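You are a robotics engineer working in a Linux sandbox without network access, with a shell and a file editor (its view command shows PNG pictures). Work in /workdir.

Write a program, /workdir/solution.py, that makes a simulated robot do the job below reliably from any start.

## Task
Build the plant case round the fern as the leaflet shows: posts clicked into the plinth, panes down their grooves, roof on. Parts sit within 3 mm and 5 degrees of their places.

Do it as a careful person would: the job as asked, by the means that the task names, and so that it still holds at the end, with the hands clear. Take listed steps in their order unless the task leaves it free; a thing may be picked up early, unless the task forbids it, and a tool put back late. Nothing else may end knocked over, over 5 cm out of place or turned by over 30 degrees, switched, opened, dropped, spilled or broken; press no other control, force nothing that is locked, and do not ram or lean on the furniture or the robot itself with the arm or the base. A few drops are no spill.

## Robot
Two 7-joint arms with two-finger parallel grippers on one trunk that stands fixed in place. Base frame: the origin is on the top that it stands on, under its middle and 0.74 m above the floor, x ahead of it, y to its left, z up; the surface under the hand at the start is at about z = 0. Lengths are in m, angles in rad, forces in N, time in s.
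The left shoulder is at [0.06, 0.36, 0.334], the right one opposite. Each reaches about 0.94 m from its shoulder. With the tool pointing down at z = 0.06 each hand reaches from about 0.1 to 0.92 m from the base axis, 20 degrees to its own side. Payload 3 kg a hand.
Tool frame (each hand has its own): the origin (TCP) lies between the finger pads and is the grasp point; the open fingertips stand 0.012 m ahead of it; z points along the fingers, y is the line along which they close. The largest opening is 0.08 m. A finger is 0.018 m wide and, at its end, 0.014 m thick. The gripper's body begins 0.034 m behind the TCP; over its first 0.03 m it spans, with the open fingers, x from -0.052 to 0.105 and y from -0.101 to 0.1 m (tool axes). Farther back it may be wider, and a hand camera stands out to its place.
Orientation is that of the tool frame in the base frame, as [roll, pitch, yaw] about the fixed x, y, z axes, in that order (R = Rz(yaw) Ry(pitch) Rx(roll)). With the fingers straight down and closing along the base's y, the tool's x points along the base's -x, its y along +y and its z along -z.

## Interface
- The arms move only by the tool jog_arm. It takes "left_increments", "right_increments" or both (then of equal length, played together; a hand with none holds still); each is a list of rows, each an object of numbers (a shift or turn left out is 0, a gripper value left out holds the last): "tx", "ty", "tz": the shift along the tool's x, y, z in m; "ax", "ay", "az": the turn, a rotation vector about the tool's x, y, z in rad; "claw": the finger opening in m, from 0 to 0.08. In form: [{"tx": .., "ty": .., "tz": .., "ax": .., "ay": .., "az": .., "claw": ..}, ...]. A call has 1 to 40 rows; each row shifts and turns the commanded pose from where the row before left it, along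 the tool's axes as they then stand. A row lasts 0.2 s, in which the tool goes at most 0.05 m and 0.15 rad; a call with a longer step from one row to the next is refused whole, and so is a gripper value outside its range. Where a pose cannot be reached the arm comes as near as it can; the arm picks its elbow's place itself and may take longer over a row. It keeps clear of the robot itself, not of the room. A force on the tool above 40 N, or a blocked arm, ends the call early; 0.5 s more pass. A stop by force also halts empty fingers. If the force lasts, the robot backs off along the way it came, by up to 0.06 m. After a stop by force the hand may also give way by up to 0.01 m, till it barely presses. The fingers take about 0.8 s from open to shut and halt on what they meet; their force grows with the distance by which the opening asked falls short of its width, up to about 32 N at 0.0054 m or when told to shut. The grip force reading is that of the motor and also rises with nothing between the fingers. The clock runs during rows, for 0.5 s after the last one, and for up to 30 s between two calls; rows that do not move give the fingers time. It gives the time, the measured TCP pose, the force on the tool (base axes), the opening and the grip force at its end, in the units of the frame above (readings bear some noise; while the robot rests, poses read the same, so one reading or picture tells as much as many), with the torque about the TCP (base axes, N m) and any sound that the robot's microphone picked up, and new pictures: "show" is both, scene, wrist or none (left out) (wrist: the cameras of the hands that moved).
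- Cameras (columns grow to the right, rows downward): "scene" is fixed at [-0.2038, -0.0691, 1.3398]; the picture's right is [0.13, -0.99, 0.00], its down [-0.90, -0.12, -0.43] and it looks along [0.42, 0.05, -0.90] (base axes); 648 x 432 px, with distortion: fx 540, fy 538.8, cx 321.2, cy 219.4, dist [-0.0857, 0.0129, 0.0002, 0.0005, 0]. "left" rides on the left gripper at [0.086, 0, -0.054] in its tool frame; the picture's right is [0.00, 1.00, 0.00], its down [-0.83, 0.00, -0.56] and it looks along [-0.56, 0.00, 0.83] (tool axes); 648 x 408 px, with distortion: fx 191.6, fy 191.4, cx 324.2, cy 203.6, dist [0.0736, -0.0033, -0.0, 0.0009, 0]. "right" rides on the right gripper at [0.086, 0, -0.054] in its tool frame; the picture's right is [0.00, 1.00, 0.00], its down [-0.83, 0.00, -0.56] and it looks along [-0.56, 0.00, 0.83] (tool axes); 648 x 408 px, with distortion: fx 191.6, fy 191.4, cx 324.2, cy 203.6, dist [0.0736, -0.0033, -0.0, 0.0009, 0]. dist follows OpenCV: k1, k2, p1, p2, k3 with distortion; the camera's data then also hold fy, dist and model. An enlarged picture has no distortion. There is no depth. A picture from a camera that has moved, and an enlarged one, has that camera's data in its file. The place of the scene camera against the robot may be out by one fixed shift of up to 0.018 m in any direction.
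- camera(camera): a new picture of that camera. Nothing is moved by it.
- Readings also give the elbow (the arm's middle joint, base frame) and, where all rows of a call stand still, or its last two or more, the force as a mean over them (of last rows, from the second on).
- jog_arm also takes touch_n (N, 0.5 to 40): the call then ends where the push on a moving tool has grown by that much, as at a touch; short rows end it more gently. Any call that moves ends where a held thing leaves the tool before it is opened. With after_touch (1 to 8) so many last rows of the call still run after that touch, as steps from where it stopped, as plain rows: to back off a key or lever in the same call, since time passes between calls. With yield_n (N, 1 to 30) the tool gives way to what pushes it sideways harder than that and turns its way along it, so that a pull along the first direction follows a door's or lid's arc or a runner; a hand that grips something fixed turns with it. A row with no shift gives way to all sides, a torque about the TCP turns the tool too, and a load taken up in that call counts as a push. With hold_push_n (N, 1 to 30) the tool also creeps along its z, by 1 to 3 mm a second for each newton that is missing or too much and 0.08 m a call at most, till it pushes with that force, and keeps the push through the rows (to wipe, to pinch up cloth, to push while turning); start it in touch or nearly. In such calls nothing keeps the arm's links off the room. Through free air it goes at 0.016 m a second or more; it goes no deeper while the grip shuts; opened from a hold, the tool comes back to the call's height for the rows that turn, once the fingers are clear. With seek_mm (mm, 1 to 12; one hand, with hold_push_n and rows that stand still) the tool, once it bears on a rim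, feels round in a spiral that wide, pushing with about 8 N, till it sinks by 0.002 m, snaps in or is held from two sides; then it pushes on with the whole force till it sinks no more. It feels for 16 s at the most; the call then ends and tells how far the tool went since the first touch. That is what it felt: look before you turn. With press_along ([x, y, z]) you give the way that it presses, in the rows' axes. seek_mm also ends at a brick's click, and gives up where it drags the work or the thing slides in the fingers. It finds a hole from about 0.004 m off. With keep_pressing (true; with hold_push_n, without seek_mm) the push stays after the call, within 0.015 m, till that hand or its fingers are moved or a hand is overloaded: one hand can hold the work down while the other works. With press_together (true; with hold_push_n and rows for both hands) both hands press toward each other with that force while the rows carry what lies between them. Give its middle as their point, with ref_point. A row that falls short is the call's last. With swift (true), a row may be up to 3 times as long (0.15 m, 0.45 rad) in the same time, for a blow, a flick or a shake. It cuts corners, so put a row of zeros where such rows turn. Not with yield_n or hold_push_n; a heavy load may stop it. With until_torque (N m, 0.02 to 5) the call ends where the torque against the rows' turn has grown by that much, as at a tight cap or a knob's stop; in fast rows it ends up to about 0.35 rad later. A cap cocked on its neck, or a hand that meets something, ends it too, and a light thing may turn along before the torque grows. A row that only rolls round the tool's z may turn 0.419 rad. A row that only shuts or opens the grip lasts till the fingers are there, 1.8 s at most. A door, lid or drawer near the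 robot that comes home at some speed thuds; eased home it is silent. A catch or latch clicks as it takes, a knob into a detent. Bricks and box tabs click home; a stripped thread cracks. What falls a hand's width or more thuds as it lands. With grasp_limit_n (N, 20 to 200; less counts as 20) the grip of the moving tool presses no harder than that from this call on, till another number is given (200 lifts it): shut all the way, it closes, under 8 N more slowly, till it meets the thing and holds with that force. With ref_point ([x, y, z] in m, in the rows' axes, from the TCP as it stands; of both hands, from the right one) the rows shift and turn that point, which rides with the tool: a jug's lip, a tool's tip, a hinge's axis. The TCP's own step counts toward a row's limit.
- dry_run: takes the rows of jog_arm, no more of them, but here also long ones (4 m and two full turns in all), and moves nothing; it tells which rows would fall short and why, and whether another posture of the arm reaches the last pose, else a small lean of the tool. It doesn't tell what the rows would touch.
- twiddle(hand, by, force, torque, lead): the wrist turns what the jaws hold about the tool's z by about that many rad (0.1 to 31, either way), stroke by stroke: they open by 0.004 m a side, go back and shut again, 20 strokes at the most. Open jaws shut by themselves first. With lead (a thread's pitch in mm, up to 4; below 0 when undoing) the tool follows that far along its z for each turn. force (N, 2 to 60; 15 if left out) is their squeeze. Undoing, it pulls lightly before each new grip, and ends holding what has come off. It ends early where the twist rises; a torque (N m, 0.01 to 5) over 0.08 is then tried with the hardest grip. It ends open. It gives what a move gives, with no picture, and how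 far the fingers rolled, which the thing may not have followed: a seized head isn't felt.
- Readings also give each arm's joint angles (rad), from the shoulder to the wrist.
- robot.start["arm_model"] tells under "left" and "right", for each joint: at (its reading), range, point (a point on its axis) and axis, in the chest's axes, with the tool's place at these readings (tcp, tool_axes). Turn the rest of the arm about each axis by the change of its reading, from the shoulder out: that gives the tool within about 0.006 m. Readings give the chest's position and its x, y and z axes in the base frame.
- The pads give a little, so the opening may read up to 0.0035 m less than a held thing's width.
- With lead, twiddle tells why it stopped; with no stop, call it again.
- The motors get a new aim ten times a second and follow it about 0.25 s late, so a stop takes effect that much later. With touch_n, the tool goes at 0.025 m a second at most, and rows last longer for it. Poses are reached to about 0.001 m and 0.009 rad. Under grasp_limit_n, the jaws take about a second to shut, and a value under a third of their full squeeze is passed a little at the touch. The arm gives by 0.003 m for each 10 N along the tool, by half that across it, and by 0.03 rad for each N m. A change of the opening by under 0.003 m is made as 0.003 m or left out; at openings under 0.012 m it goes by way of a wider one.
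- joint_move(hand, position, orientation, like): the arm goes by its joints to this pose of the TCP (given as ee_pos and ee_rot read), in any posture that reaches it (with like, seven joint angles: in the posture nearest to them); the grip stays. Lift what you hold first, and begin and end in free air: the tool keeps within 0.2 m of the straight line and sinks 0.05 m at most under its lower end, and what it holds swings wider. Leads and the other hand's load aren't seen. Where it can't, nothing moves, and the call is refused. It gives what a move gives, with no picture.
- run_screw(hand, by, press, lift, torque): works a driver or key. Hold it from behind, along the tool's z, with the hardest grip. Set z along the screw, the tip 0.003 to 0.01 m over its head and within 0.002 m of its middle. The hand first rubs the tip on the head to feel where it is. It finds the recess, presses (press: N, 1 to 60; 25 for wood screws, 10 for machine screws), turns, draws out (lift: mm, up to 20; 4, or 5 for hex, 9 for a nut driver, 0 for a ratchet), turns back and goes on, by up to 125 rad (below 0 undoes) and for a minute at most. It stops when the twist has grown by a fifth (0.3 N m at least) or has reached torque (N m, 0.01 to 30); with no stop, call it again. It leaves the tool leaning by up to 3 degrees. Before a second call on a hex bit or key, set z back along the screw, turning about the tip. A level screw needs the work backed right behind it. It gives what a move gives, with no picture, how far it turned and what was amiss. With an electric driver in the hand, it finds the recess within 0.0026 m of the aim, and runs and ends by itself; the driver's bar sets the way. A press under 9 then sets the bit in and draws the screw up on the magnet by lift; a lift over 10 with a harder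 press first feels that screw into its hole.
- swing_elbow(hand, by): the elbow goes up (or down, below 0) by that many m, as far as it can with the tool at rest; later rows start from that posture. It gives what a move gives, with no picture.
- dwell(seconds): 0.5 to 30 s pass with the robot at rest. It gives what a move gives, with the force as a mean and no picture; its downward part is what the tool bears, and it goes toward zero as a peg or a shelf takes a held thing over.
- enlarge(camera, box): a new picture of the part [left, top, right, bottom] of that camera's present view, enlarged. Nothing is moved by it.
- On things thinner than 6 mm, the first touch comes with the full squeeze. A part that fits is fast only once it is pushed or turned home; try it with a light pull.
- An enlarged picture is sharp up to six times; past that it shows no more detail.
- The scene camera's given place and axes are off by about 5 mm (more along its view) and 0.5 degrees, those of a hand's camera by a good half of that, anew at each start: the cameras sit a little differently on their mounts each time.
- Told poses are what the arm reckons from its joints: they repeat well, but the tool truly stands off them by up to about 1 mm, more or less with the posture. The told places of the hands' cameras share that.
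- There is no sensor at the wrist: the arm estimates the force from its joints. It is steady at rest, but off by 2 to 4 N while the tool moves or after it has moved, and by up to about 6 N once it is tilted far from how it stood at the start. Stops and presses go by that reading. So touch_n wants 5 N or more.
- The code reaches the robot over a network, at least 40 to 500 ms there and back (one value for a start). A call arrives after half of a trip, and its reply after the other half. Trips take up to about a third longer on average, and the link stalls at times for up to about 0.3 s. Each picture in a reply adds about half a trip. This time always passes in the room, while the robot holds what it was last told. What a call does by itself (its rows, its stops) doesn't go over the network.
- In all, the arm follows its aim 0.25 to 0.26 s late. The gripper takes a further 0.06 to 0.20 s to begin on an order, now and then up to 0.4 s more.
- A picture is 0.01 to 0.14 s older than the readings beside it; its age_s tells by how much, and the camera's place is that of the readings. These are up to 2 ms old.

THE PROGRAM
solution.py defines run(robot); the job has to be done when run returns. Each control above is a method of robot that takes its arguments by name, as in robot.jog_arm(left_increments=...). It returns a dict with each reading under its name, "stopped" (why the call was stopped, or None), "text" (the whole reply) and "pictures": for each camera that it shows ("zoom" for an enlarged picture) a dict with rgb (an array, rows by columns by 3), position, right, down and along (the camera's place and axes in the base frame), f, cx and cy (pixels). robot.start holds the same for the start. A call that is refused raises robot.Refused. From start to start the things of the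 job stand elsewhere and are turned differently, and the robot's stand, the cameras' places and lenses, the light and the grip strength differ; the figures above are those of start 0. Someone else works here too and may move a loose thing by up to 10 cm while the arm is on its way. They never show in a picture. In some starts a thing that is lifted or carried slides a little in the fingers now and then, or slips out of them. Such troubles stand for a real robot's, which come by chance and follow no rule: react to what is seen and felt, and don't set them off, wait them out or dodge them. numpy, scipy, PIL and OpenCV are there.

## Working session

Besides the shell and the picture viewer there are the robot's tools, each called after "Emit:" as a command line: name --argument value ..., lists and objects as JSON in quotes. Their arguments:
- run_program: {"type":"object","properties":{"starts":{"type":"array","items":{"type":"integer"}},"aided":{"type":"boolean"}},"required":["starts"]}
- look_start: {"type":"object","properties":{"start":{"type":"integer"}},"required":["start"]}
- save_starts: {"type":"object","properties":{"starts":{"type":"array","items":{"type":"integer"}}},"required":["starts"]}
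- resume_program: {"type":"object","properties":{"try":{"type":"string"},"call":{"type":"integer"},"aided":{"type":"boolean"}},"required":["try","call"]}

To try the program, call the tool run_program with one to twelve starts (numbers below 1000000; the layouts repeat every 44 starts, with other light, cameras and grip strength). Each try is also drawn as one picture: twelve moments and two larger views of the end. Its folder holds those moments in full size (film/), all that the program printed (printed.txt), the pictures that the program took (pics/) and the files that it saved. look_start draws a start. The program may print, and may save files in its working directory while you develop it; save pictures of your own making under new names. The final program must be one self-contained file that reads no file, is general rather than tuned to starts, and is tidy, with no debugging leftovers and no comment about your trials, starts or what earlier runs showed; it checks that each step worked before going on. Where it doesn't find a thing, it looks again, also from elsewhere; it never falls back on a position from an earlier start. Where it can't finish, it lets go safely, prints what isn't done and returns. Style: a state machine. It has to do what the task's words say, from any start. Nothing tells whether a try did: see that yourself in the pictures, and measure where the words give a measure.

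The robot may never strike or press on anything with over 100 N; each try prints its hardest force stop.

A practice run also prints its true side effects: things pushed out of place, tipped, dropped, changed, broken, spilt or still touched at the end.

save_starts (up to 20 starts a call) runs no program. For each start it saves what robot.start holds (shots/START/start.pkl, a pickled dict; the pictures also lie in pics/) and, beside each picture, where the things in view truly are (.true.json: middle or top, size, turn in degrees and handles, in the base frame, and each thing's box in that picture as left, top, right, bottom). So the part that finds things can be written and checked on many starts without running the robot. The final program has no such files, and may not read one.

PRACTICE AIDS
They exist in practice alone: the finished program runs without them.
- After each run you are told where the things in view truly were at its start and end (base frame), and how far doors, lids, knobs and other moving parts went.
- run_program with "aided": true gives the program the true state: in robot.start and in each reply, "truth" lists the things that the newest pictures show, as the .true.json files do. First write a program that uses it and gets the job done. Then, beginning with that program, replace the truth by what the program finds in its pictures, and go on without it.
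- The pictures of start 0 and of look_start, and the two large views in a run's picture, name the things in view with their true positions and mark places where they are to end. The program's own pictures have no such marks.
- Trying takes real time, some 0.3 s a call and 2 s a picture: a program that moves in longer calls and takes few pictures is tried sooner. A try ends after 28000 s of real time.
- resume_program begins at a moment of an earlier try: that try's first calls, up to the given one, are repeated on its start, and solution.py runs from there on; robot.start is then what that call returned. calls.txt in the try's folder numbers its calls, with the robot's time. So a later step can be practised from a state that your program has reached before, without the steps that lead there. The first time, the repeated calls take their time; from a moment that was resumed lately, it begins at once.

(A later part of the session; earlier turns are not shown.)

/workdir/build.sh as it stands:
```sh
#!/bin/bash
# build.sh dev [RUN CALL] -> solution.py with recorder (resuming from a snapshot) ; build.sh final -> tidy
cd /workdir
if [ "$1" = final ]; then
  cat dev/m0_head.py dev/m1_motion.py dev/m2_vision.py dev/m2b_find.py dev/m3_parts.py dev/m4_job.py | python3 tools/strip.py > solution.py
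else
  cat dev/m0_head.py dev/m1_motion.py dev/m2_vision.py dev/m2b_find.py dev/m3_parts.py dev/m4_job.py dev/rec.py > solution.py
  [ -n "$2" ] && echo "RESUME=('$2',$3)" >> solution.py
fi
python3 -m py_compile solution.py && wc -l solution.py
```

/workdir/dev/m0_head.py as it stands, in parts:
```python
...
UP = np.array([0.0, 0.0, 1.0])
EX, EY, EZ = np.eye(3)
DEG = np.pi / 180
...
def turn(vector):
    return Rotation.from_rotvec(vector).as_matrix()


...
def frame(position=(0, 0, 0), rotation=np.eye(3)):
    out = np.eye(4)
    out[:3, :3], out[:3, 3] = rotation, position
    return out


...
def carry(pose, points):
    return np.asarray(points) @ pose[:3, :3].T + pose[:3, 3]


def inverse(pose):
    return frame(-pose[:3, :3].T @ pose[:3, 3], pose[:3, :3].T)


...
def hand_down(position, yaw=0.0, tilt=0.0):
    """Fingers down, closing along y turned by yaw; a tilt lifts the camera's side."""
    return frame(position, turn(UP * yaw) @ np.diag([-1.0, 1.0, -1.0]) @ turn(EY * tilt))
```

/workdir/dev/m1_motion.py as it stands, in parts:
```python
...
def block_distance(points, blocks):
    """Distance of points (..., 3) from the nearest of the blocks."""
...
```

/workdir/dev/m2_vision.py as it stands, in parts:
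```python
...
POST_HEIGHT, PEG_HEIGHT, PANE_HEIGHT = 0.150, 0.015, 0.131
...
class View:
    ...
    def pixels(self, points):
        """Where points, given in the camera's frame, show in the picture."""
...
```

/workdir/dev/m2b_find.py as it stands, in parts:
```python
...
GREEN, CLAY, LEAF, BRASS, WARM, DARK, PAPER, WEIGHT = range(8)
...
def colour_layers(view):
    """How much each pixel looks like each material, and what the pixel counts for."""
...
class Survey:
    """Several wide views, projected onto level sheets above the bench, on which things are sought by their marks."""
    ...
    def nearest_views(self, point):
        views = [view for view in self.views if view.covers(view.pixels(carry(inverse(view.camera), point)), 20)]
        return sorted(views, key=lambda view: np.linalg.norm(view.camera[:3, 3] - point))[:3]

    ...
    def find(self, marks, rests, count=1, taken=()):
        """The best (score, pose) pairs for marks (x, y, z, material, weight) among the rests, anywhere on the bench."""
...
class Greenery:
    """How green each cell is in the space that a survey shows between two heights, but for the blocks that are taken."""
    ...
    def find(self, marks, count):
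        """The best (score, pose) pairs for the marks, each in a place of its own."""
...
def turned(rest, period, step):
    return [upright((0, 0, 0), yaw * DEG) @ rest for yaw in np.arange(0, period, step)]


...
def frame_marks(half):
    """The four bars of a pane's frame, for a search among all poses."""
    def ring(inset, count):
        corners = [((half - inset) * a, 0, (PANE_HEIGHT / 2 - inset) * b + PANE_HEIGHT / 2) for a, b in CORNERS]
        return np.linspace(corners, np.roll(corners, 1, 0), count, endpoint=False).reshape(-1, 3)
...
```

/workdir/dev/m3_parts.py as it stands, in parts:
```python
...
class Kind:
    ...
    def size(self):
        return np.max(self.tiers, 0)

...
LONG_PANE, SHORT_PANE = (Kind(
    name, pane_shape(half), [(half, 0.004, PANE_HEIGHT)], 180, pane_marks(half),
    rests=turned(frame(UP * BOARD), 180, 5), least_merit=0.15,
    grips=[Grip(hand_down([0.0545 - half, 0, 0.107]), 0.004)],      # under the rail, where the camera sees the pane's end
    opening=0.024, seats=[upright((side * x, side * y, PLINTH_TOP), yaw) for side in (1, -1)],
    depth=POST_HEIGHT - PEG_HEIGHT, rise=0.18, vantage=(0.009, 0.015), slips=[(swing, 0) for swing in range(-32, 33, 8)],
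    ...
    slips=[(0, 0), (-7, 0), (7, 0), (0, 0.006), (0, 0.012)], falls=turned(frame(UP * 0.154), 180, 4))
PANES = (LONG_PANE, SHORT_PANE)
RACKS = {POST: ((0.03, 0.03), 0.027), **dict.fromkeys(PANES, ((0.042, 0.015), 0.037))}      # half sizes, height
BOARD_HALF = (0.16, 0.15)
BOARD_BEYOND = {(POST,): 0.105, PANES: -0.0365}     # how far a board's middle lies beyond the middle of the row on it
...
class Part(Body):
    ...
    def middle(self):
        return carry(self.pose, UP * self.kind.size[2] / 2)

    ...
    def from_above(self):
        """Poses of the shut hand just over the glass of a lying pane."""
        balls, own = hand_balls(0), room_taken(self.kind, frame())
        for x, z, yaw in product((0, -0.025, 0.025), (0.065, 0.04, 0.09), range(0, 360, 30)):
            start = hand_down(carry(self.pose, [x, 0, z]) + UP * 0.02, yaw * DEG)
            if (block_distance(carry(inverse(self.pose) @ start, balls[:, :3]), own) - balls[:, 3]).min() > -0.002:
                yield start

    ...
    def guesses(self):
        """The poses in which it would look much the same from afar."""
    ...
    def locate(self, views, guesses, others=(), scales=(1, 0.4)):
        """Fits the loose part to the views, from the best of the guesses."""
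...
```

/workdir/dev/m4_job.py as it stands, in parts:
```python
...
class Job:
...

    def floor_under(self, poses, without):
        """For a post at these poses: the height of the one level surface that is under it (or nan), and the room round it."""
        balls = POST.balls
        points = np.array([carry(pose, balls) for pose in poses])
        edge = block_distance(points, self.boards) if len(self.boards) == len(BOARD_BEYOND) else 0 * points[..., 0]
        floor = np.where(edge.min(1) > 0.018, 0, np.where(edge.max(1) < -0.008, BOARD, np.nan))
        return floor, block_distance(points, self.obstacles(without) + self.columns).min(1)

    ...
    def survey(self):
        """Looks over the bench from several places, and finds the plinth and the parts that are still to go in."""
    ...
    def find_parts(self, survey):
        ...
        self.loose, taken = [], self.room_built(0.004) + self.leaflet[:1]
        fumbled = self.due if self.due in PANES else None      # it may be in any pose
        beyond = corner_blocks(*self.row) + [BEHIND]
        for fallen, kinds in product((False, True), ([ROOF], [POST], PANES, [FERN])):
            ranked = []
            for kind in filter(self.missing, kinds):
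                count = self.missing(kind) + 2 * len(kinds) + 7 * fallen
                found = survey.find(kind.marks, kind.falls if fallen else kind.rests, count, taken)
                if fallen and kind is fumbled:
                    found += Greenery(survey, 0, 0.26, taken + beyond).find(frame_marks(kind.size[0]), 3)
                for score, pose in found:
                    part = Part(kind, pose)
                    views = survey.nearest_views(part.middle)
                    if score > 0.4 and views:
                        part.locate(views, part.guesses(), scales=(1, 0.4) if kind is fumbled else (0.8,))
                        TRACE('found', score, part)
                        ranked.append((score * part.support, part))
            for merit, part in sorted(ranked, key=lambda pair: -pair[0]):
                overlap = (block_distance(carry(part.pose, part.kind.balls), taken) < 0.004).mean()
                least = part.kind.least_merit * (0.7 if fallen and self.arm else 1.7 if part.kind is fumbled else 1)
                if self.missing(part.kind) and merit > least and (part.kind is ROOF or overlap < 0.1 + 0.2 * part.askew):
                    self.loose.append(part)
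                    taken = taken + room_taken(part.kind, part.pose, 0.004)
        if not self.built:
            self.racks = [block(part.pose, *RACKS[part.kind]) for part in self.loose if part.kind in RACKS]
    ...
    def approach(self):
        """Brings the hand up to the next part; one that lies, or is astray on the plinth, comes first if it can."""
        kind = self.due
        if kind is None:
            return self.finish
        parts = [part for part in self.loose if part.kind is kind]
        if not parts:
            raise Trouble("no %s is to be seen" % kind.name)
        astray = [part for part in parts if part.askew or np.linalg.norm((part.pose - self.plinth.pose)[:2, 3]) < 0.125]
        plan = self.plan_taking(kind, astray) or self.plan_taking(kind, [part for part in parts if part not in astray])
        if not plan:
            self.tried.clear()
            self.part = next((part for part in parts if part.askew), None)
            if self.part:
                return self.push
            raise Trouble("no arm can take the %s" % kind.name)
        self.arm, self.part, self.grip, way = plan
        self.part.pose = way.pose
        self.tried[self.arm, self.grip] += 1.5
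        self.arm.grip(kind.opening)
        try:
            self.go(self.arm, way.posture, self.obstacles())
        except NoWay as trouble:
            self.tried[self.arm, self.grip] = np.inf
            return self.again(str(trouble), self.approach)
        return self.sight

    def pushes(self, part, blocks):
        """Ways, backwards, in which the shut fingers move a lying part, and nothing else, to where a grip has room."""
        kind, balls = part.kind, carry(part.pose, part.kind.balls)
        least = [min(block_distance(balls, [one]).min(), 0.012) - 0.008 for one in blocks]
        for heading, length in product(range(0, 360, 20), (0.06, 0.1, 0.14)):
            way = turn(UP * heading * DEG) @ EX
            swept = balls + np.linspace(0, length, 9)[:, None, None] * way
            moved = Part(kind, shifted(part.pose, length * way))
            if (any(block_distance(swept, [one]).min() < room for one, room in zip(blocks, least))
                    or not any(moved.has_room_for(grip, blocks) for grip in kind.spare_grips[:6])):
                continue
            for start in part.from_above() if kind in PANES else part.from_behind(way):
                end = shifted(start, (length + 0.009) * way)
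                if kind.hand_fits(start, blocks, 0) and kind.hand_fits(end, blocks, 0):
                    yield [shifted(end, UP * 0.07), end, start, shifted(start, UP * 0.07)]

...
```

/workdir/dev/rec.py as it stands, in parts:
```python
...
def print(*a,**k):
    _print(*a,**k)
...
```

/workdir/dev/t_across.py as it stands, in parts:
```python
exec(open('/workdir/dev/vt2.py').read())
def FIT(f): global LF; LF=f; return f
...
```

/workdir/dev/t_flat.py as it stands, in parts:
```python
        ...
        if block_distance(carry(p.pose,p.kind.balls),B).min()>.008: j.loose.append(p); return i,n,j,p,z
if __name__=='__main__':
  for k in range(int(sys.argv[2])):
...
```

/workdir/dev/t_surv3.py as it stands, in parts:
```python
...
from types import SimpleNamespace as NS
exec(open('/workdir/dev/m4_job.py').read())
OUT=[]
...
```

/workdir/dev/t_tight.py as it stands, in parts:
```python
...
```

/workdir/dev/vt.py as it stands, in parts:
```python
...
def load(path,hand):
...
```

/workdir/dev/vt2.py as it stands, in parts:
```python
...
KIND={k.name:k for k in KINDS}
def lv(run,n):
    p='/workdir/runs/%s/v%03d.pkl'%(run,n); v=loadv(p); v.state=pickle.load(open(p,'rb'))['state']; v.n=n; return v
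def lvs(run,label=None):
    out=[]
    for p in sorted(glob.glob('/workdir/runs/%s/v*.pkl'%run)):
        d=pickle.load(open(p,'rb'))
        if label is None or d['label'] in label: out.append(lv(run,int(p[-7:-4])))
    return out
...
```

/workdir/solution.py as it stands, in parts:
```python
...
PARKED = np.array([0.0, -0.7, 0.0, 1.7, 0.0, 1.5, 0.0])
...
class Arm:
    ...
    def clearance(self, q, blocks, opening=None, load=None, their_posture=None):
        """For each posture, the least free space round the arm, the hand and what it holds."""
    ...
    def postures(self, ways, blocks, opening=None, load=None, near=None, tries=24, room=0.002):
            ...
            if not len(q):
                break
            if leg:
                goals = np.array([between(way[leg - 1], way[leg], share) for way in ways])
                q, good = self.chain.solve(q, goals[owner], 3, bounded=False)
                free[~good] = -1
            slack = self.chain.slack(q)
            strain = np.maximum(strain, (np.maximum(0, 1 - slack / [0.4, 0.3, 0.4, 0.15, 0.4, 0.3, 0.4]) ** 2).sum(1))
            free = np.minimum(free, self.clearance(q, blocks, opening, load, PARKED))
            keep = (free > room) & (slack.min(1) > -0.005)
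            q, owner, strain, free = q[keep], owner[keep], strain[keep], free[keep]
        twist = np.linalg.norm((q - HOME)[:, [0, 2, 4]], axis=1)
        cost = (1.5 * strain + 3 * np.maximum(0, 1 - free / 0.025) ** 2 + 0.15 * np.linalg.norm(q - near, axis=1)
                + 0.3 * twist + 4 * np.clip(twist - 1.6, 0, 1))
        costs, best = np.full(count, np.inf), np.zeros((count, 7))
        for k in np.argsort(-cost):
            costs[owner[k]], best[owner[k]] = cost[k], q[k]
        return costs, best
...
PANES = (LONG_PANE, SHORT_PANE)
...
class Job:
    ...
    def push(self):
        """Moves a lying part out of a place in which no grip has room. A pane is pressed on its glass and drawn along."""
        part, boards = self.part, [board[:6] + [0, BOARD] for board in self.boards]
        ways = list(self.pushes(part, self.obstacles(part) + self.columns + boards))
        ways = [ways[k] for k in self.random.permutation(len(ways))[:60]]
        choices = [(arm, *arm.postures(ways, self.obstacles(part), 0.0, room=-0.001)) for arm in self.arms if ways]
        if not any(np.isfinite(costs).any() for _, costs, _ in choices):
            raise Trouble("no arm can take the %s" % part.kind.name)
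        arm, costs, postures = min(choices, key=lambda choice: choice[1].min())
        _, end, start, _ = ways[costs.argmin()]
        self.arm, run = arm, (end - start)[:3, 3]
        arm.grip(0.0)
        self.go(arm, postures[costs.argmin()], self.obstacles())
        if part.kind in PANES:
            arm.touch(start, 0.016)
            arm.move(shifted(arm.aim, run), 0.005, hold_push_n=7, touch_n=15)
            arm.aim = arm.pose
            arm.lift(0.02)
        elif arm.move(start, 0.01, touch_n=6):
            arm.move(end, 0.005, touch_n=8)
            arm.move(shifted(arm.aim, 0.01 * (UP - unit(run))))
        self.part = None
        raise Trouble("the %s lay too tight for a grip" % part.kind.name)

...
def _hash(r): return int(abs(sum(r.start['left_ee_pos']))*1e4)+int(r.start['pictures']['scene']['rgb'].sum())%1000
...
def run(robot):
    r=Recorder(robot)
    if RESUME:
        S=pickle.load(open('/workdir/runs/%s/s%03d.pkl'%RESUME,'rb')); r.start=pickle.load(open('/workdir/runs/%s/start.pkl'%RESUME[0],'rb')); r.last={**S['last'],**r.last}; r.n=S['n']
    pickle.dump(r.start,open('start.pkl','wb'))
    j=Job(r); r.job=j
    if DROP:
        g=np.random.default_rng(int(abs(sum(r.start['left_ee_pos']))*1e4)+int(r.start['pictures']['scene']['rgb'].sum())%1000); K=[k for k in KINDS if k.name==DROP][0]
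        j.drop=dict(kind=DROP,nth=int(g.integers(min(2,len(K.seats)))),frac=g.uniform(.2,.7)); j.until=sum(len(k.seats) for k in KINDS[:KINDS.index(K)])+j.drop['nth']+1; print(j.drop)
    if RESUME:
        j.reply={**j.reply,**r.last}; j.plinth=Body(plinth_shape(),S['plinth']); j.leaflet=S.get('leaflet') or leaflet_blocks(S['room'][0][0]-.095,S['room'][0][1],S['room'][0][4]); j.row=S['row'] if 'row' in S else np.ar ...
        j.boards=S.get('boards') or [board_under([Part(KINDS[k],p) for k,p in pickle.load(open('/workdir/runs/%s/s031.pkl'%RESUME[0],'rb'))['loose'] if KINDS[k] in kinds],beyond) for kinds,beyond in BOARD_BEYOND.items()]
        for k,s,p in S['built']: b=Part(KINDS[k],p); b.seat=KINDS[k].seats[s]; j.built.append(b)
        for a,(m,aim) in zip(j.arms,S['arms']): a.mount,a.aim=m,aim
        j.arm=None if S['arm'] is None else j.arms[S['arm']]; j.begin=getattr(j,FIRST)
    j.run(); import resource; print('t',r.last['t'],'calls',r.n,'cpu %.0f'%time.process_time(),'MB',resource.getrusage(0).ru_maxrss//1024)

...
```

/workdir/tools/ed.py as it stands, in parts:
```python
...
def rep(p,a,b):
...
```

```bash
cd /workdir && cat > dev/t_seek.py <<'E'
exec(open('/workdir/dev/vt2.py').read())
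exec(open('/workdir/dev/m4_job.py').read())
import time
def TRACE(*a): pass
def FIT(f): return f
def surveys(run):
    out=[];cur=[];last=-99
    for p in sorted(glob.glob('/workdir/runs/%s/v*.pkl'%run)):
        d=pickle.load(open(p,'rb')); n=int(p[-7:-4])
        if d['label']!='survey' or n<40: continue
        if cur and (n-last>8 or len(cur)==8): out.append(cur); cur=[]
        cur.append(n); last=n
    return out+[cur]
if __name__=='__main__':
  for run in sys.argv[1:]:
    for ns in surveys(run)[:5]:
        T=[t for n in ns for t in pickle.load(open('/workdir/runs/%s/v%03d.pkl'%(run,n),'rb'))['rep'].get('truth',[]) if 'pane' in t['name'] and t['tilt']>75]
        if not T: continue
        t=T[-1]; K=KIND[t['name']]; S=Survey([lv(run,n) for n in ns]); M=frame_marks(K.size[0]); t0=time.time()
        rests=[r for z in (0.004,0.012,0.02) for r in turned(frame([0,PANE_HEIGHT/2,z],turn(EX*90*DEG)),180,5)]
        F=S.find(M,rests,4); dt=time.time()-t0; o=[]
        for s,p in F:
            P=Part(K,p); e=np.linalg.norm(P.middle-t['centre']); P.locate(S.nearest_views(P.middle),P.guesses())
            o.append('%.2f/%.2f e%.0f>%.0f'%(s,P.support,e*1000,np.linalg.norm(P.middle-t['centre'])*1000))
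        print(run,ns[0],t['centre'],t['tilt'],'%.1fs'%dt,' | '.join(o),flush=True)
E
python3 dev/t_seek.py 044_start3019 044_start3020 044_start3009 2>&1 | tail -20
```

```text
044_start3019 83 [0.316, -0.163, 0.012] 89 0.6s 0.67/0.27 e548>542 | 0.60/0.21 e546>540 | 0.51/0.48 e6>2 | 0.48/0.17 e576>573
044_start3019 117 [0.311, -0.157, 0.018] 89 0.6s 0.62/0.24 e546>537 | 0.52/0.15 e539>541 | 0.43/0.15 e569>565 | 0.40/0.25 e574>576
044_start3019 138 [0.311, -0.157, 0.018] 89 0.6s 0.64/0.25 e546>544 | 0.56/0.20 e543>539 | 0.40/0.19 e540>542 | 0.39/0.18 e573>574
044_start3019 168 [0.311, -0.157, 0.018] 89 0.6s 0.60/0.30 e543>538 | 0.53/0.22 e540>537 | 0.43/0.47 e7>1 | 0.43/0.17 e573>576
044_start3020 51 [0.478, -0.094, 0.009] 90 0.6s 0.77/0.52 e4>2 | 0.73/0.24 e353>354 | 0.65/0.33 e361>363 | 0.43/0.22 e41>27
044_start3020 78 [0.462, -0.095, 0.009] 91 0.6s 0.77/0.52 e4>2 | 0.70/0.23 e353>345 | 0.64/0.29 e361>369 | 0.39/0.27 e354>352
044_start3020 104 [0.424, -0.113, 0.01] 92 0.6s 0.76/0.51 e2>1 | 0.63/0.26 e375>373 | 0.56/0.26 e375>382 | 0.37/0.36 e31>15
044_start3009 51 [0.492, -0.365, 0.023] 107 0.6s 0.64/0.26 e756>749 | 0.52/0.20 e775>775 | 0.36/0.26 e745>749 | 0.35/0.21 e29>19
044_start3009 75 [0.466, -0.398, 0.011] 90 0.6s 0.69/0.62 e1>1 | 0.62/0.24 e785>775 | 0.51/0.18 e794>784 | 0.41/0.36 e35>17
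044_start3009 101 [0.518, -0.353, 0.009] 92 0.5s 0.68/0.44 e5>3 | 0.61/0.25 e752>744 | 0.55/0.22 e772>769 | 0.36/0.41 e30>10
044_start3009 132 [0.516, -0.353, 0.009] 92 0.6s 0.67/0.56 e4>2 | 0.61/0.24 e750>738 | 0.50/0.18 e761>749 | 0.37/0.43 e31>9
```

```bash
cd /workdir && cat > /tmp/a.py <<'E'
exec(open('/workdir/dev/t_seek.py').read().split("if __name__")[0])
run='044_start3019'; ns=surveys(run)[1]; print(ns); V=[lv(run,n) for n in ns]; S=Survey(V)
ims=[]
for v in S.nearest_views(np.array([0.311,-0.157,0.018])):
    c=v.pixels(carry(inverse(v.camera),np.array([0.311,-0.157,0.018]))).astype(int); L=colour_layers(v)[...,GREEN]
    x0,y0=max(c[0]-80,0),max(c[1]-60,0)
    a=v.rgb[y0:y0+120,x0:x0+160,::-1].astype(np.uint8); b=np.dstack([L[y0:y0+120,x0:x0+160]*255]*3).astype(np.uint8)
    ims.append(cv2.resize(np.vstack([a,b]),(400,600),interpolation=cv2.INTER_CUBIC))
cv2.imwrite('/workdir/view/m1.png',np.hstack(ims))
E
python3 /tmp/a.py
```

```text
[83, 85, 87, 89, 93, 95, 97, 99]
```

View /workdir/view/m1.png

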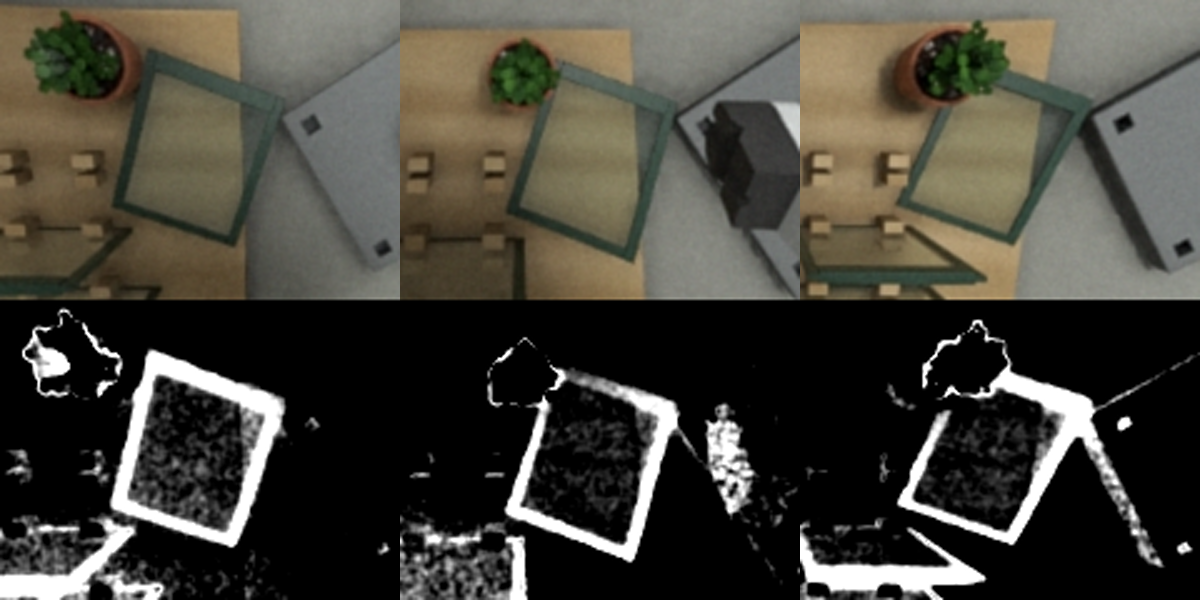

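```bash
cd /workdir && cat tools/ed.py && python3 - <<'E'
import sys; sys.path.insert(0,'tools')
from ed import *
rep(J,'''                if fallen and kind is fumbled:
                    found += Greenery(survey, 0, 0.26, taken + beyond).find(frame_marks(kind.size[0]), 3)
                for score, pose in found:
                    part = Part(kind, pose)
                    views = survey.nearest_views(part.middle)
                    if score > 0.4 and views:
''','''                if fallen and kind is fumbled:
                    marks = frame_marks(kind.size[0])
                    found += survey.find(marks, FLAT_PANE, 4, taken) + Greenery(survey, 0, 0.26, taken + beyond).find(marks, 4)
                for score, pose in found:
                    part = Part(kind, pose)
                    views = survey.nearest_views(part.middle)
                    borne = carry(pose, kind.corners)[:, 2].min() < 0.05 or self.on_case(part)
                    if score > 0.4 - 0.1 * fallen and views and borne:
''')
rep(J,'''part.askew or np.linalg.norm((part.pose - self.plinth.pose)[:2, 3]) < 0.125]''','''part.askew or self.on_case(part)]''')
rep(J,'''    def floor_under(self''','''    def on_case(self, part):
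        return np.linalg.norm(part.middle[:2] - self.plinth.pose[:2, 3]) < 0.125

    def floor_under(self''')
rep(J,'''        least = [min(block_distance(balls, [one]).min(), 0.012) - 0.008 for one in blocks]
''','''        least = [np.minimum(block_distance(balls, [one]), 0.012) - 0.008 for one in blocks]
''')
rep(J,'''any(block_distance(swept, [one]).min() < room for one, room in zip(blocks, least))''','''any((block_distance(swept, [one]) < room).any() for one, room in zip(blocks, least))''')
rep(P,'''        for x, z, yaw in product((0, -0.025, 0.025), (0.065, 0.04, 0.09), range(0, 360, 30)):
            start = hand_down(carry(self.pose, [x, 0, z]) + UP * 0.02, yaw * DEG)
''','''        for x, z, yaw, tilt in product((0, -0.03, 0.03), (0.065, 0.03, 0.1), range(0, 360, 45), (0, 25, -25)):
            start = hand_down(carry(self.pose, [x, 0, z]) + UP * 0.02, yaw * DEG, tilt * DEG)
''')
rep(P,'''PANES = (LONG_PANE, SHORT_PANE)
''','''PANES = (LONG_PANE, SHORT_PANE)
FLAT_PANE = [rest for z in (0.004, 0.012, 0.02) for rest in turned(frame([0, PANE_HEIGHT / 2, z], turn(EX * 90 * DEG)), 180, 5)]
''')
E
python3 dev/t_tight.py 044_start3013:66 044_start3016:63 044_start3020:67 044_start3020:94 044_start3009:65 044_start3009:91 044_start3018:64 | sed 's/np.float64//g' | cut -c1-300
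```

```text
def sub(p,a,b,new):
    s=open(p).read(); i=s.index(a); j=s.index(b,i) if b else len(s); open(p,'w').write(s[:i]+new+s[j:])
def rep(p,a,b):
    s=open(p).read(); assert a in s,a; open(p,'w').write(s.replace(a,b))
H='/workdir/dev/m0_head.py'; M='/workdir/dev/m1_motion.py'; V='/workdir/dev/m2_vision.py'; F='/workdir/dev/m2b_find.py'; J='/workdir/dev/m4_job.py'; P='/workdir/dev/m3_parts.py'; R='/workdir/dev/rec.py'
044_start3013 [ 0.234 -0.332  0.01 ] rail dir [-0.996 -0.08   0.026] fits []
 plan None 0.12427449226379395
 ways 35 0.1221928596496582 Counter({((0.03), (-0.15)): 35})
  left 1 4.418805943514761
  right 0 inf
044_start3016 [0.132 0.049 0.002] rail dir [-0.943 -0.329  0.057] fits []
 plan None 0.12162208557128906
 ways 0 0.04231142997741699 Counter()
044_start3020 [ 0.477 -0.094  0.007] rail dir [0.999 0.041 0.013] fits []
 plan None 0.12537407875061035
 ways 0 0.029158830642700195 Counter()
044_start3020 [ 0.461 -0.094  0.007] rail dir [ 0.942  0.337 -0.001] fits []
 plan None 0.1203770637512207
 ways 0 0.02830982208251953 Counter()
044_start3009 [ 0.489 -0.367  0.026] rail dir [ 0.921 -0.264 -0.288] fits [10, 12, 16, 21, 23, 27]
 plan None 0.584564208984375
 ways 513 0.39156365394592285 Counter({((-0.01), (-0.07)): 139, ((-0.03), (-0.06)): 134, ((-0.05), (-0.09)): 101, ((-0.02), (-0.11)): 86, ((-0.07), (-0.13)): 53})
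  left 0 inf
  right 75 0.253100301471375
044_start3009 [ 0.465 -0.399  0.01 ] rail dir [ 0.753 -0.658  0.021] fits [4, 5, 8, 9, 15, 19, 24, 25, 28, 29]
 plan None 1.0511367321014404
 ways 0 0.04863119125366211 Counter()
044_start3018 [ 0.312 -0.232  0.055] rail dir [-0.826 -0.002  0.564] fits []
 plan None 0.12379717826843262
 ways 40 0.12561321258544922 Counter({((-0.01), (-0.07)): 18, ((-0.02), (-0.11)): 11, ((-0.03), (-0.15)): 11})
  left 20 1.647916519493074
  right 4 3.8673316454518765
```

```bash
cd /workdir && python3 - <<'E'
import sys; sys.path.insert(0,'tools')
from ed import *
rep(J,'''        least = [np.minimum(block_distance(balls, [one]), 0.012) - 0.008 for one in blocks]
''','''        least = [min(block_distance(balls, [one]).min(), 0.012) - 0.008 for one in blocks]
''')
rep(J,'''any((block_distance(swept, [one]) < room).any() for one, room in zip(blocks, least))''','''any(block_distance(swept, [one]).min() < room for one, room in zip(blocks, least))''')
rep(J,"hold_push_n=7, touch_n=15","hold_push_n=6, touch_n=12")
rep(J,"self.random.permutation(len(ways))[:60]]","self.random.permutation(len(ways))[:120]]")
E
python3 dev/t_tight.py 044_start3013:66 044_start3016:63 044_start3020:67 044_start3009:91 | sed 's/np.float64//g' | cut -c1-200; ./build.sh dev; echo "DROP='long pane'; UNTIL=None" >> solution.py
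```

```text
044_start3013 [ 0.234 -0.332  0.01 ] rail dir [-0.996 -0.08   0.026] fits []
 plan None 0.12222003936767578
 ways 87 0.1785287857055664 Counter({((0.07), (-0.13)): 52, ((0.03), (-0.15)): 35})
  left 1 4.418805943514761
  right 0 inf
044_start3016 [0.132 0.049 0.002] rail dir [-0.943 -0.329  0.057] fits []
 plan None 0.12132763862609863
 ways 27 0.2670736312866211 Counter({((0.07), (-0.13)): 15, ((-0.11), (0.1)): 6, ((-0.05), (0.09)): 4, ((-0.07), (0.13)): 2})
  left 5 2.2080872322703815
  right 7 2.2167325765021704
044_start3020 [ 0.477 -0.094  0.007] rail dir [0.999 0.041 0.013] fits []
 plan None 0.12571978569030762
 ways 19 0.08557295799255371 Counter({((-0.1), (-0.04)): 19})
  left 16 1.1662583750889284
  right 16 0.9078448567700041
044_start3009 [ 0.465 -0.399  0.01 ] rail dir [ 0.753 -0.658  0.021] fits [4, 5, 8, 9, 15, 19, 24, 25, 28, 29]
 plan None 1.1079494953155518
 ways 518 0.51725172996521 Counter({((-0.05), (-0.04)): 94, ((0.07), (0.0)): 80, ((0.06), (-0.02)): 78, ((0.05), (0.04)): 77, ((0.05), (-0.04)): 69, ((0.03), (-0.06)): 63, ((0.01), (-0.07)): 57})
  left 0 inf
  right 52 0.5911864027988605
2333 solution.py
```

```bash
cd /workdir && python3 - <<'E'
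import sys; sys.path.insert(0,'tools')
from ed import *
rep(M,'''            free = np.minimum(free, self.clearance(q, blocks, opening, load, PARKED))
''','''            batches = np.array_split(q, 1 + len(q) // 100)
            free = np.minimum(free, np.hstack([self.clearance(some, blocks, opening, load, PARKED) for some in batches]))
''')
rep(R,'''    if DROP:
''','''    global DROP,OFFSET
    if DROP=='mix':
        u=np.random.default_rng(_hash(r)+5).random(); DROP='long pane' if u<.33 else 'short pane' if u<.66 else None
        if not DROP:
            OFFSET=[(.03,0),(-.03,0),(0,22),(0,-22),(0,0),(0,0),(.015,0)]; print('offsets')
            for k in PANES: k.grips[0].width=.005
    if DROP:
''')
E
./build.sh dev; echo "DROP='mix'" >> solution.py; python3 dev/t_tight.py 044_start3016:63 | cut -c1-100
```

```text
2340 solution.py
044_start3016 [0.132 0.049 0.002] rail dir [-0.943 -0.329  0.057] fits []
 plan None 0.11794161796569824
 ways 27 0.25484776496887207 Counter({(np.float64(0.07), np.float64(-0.13)): 15, (np.float64(-0.11),
  left 5 2.2080872322703815
  right 7 2.2167325765021704
```

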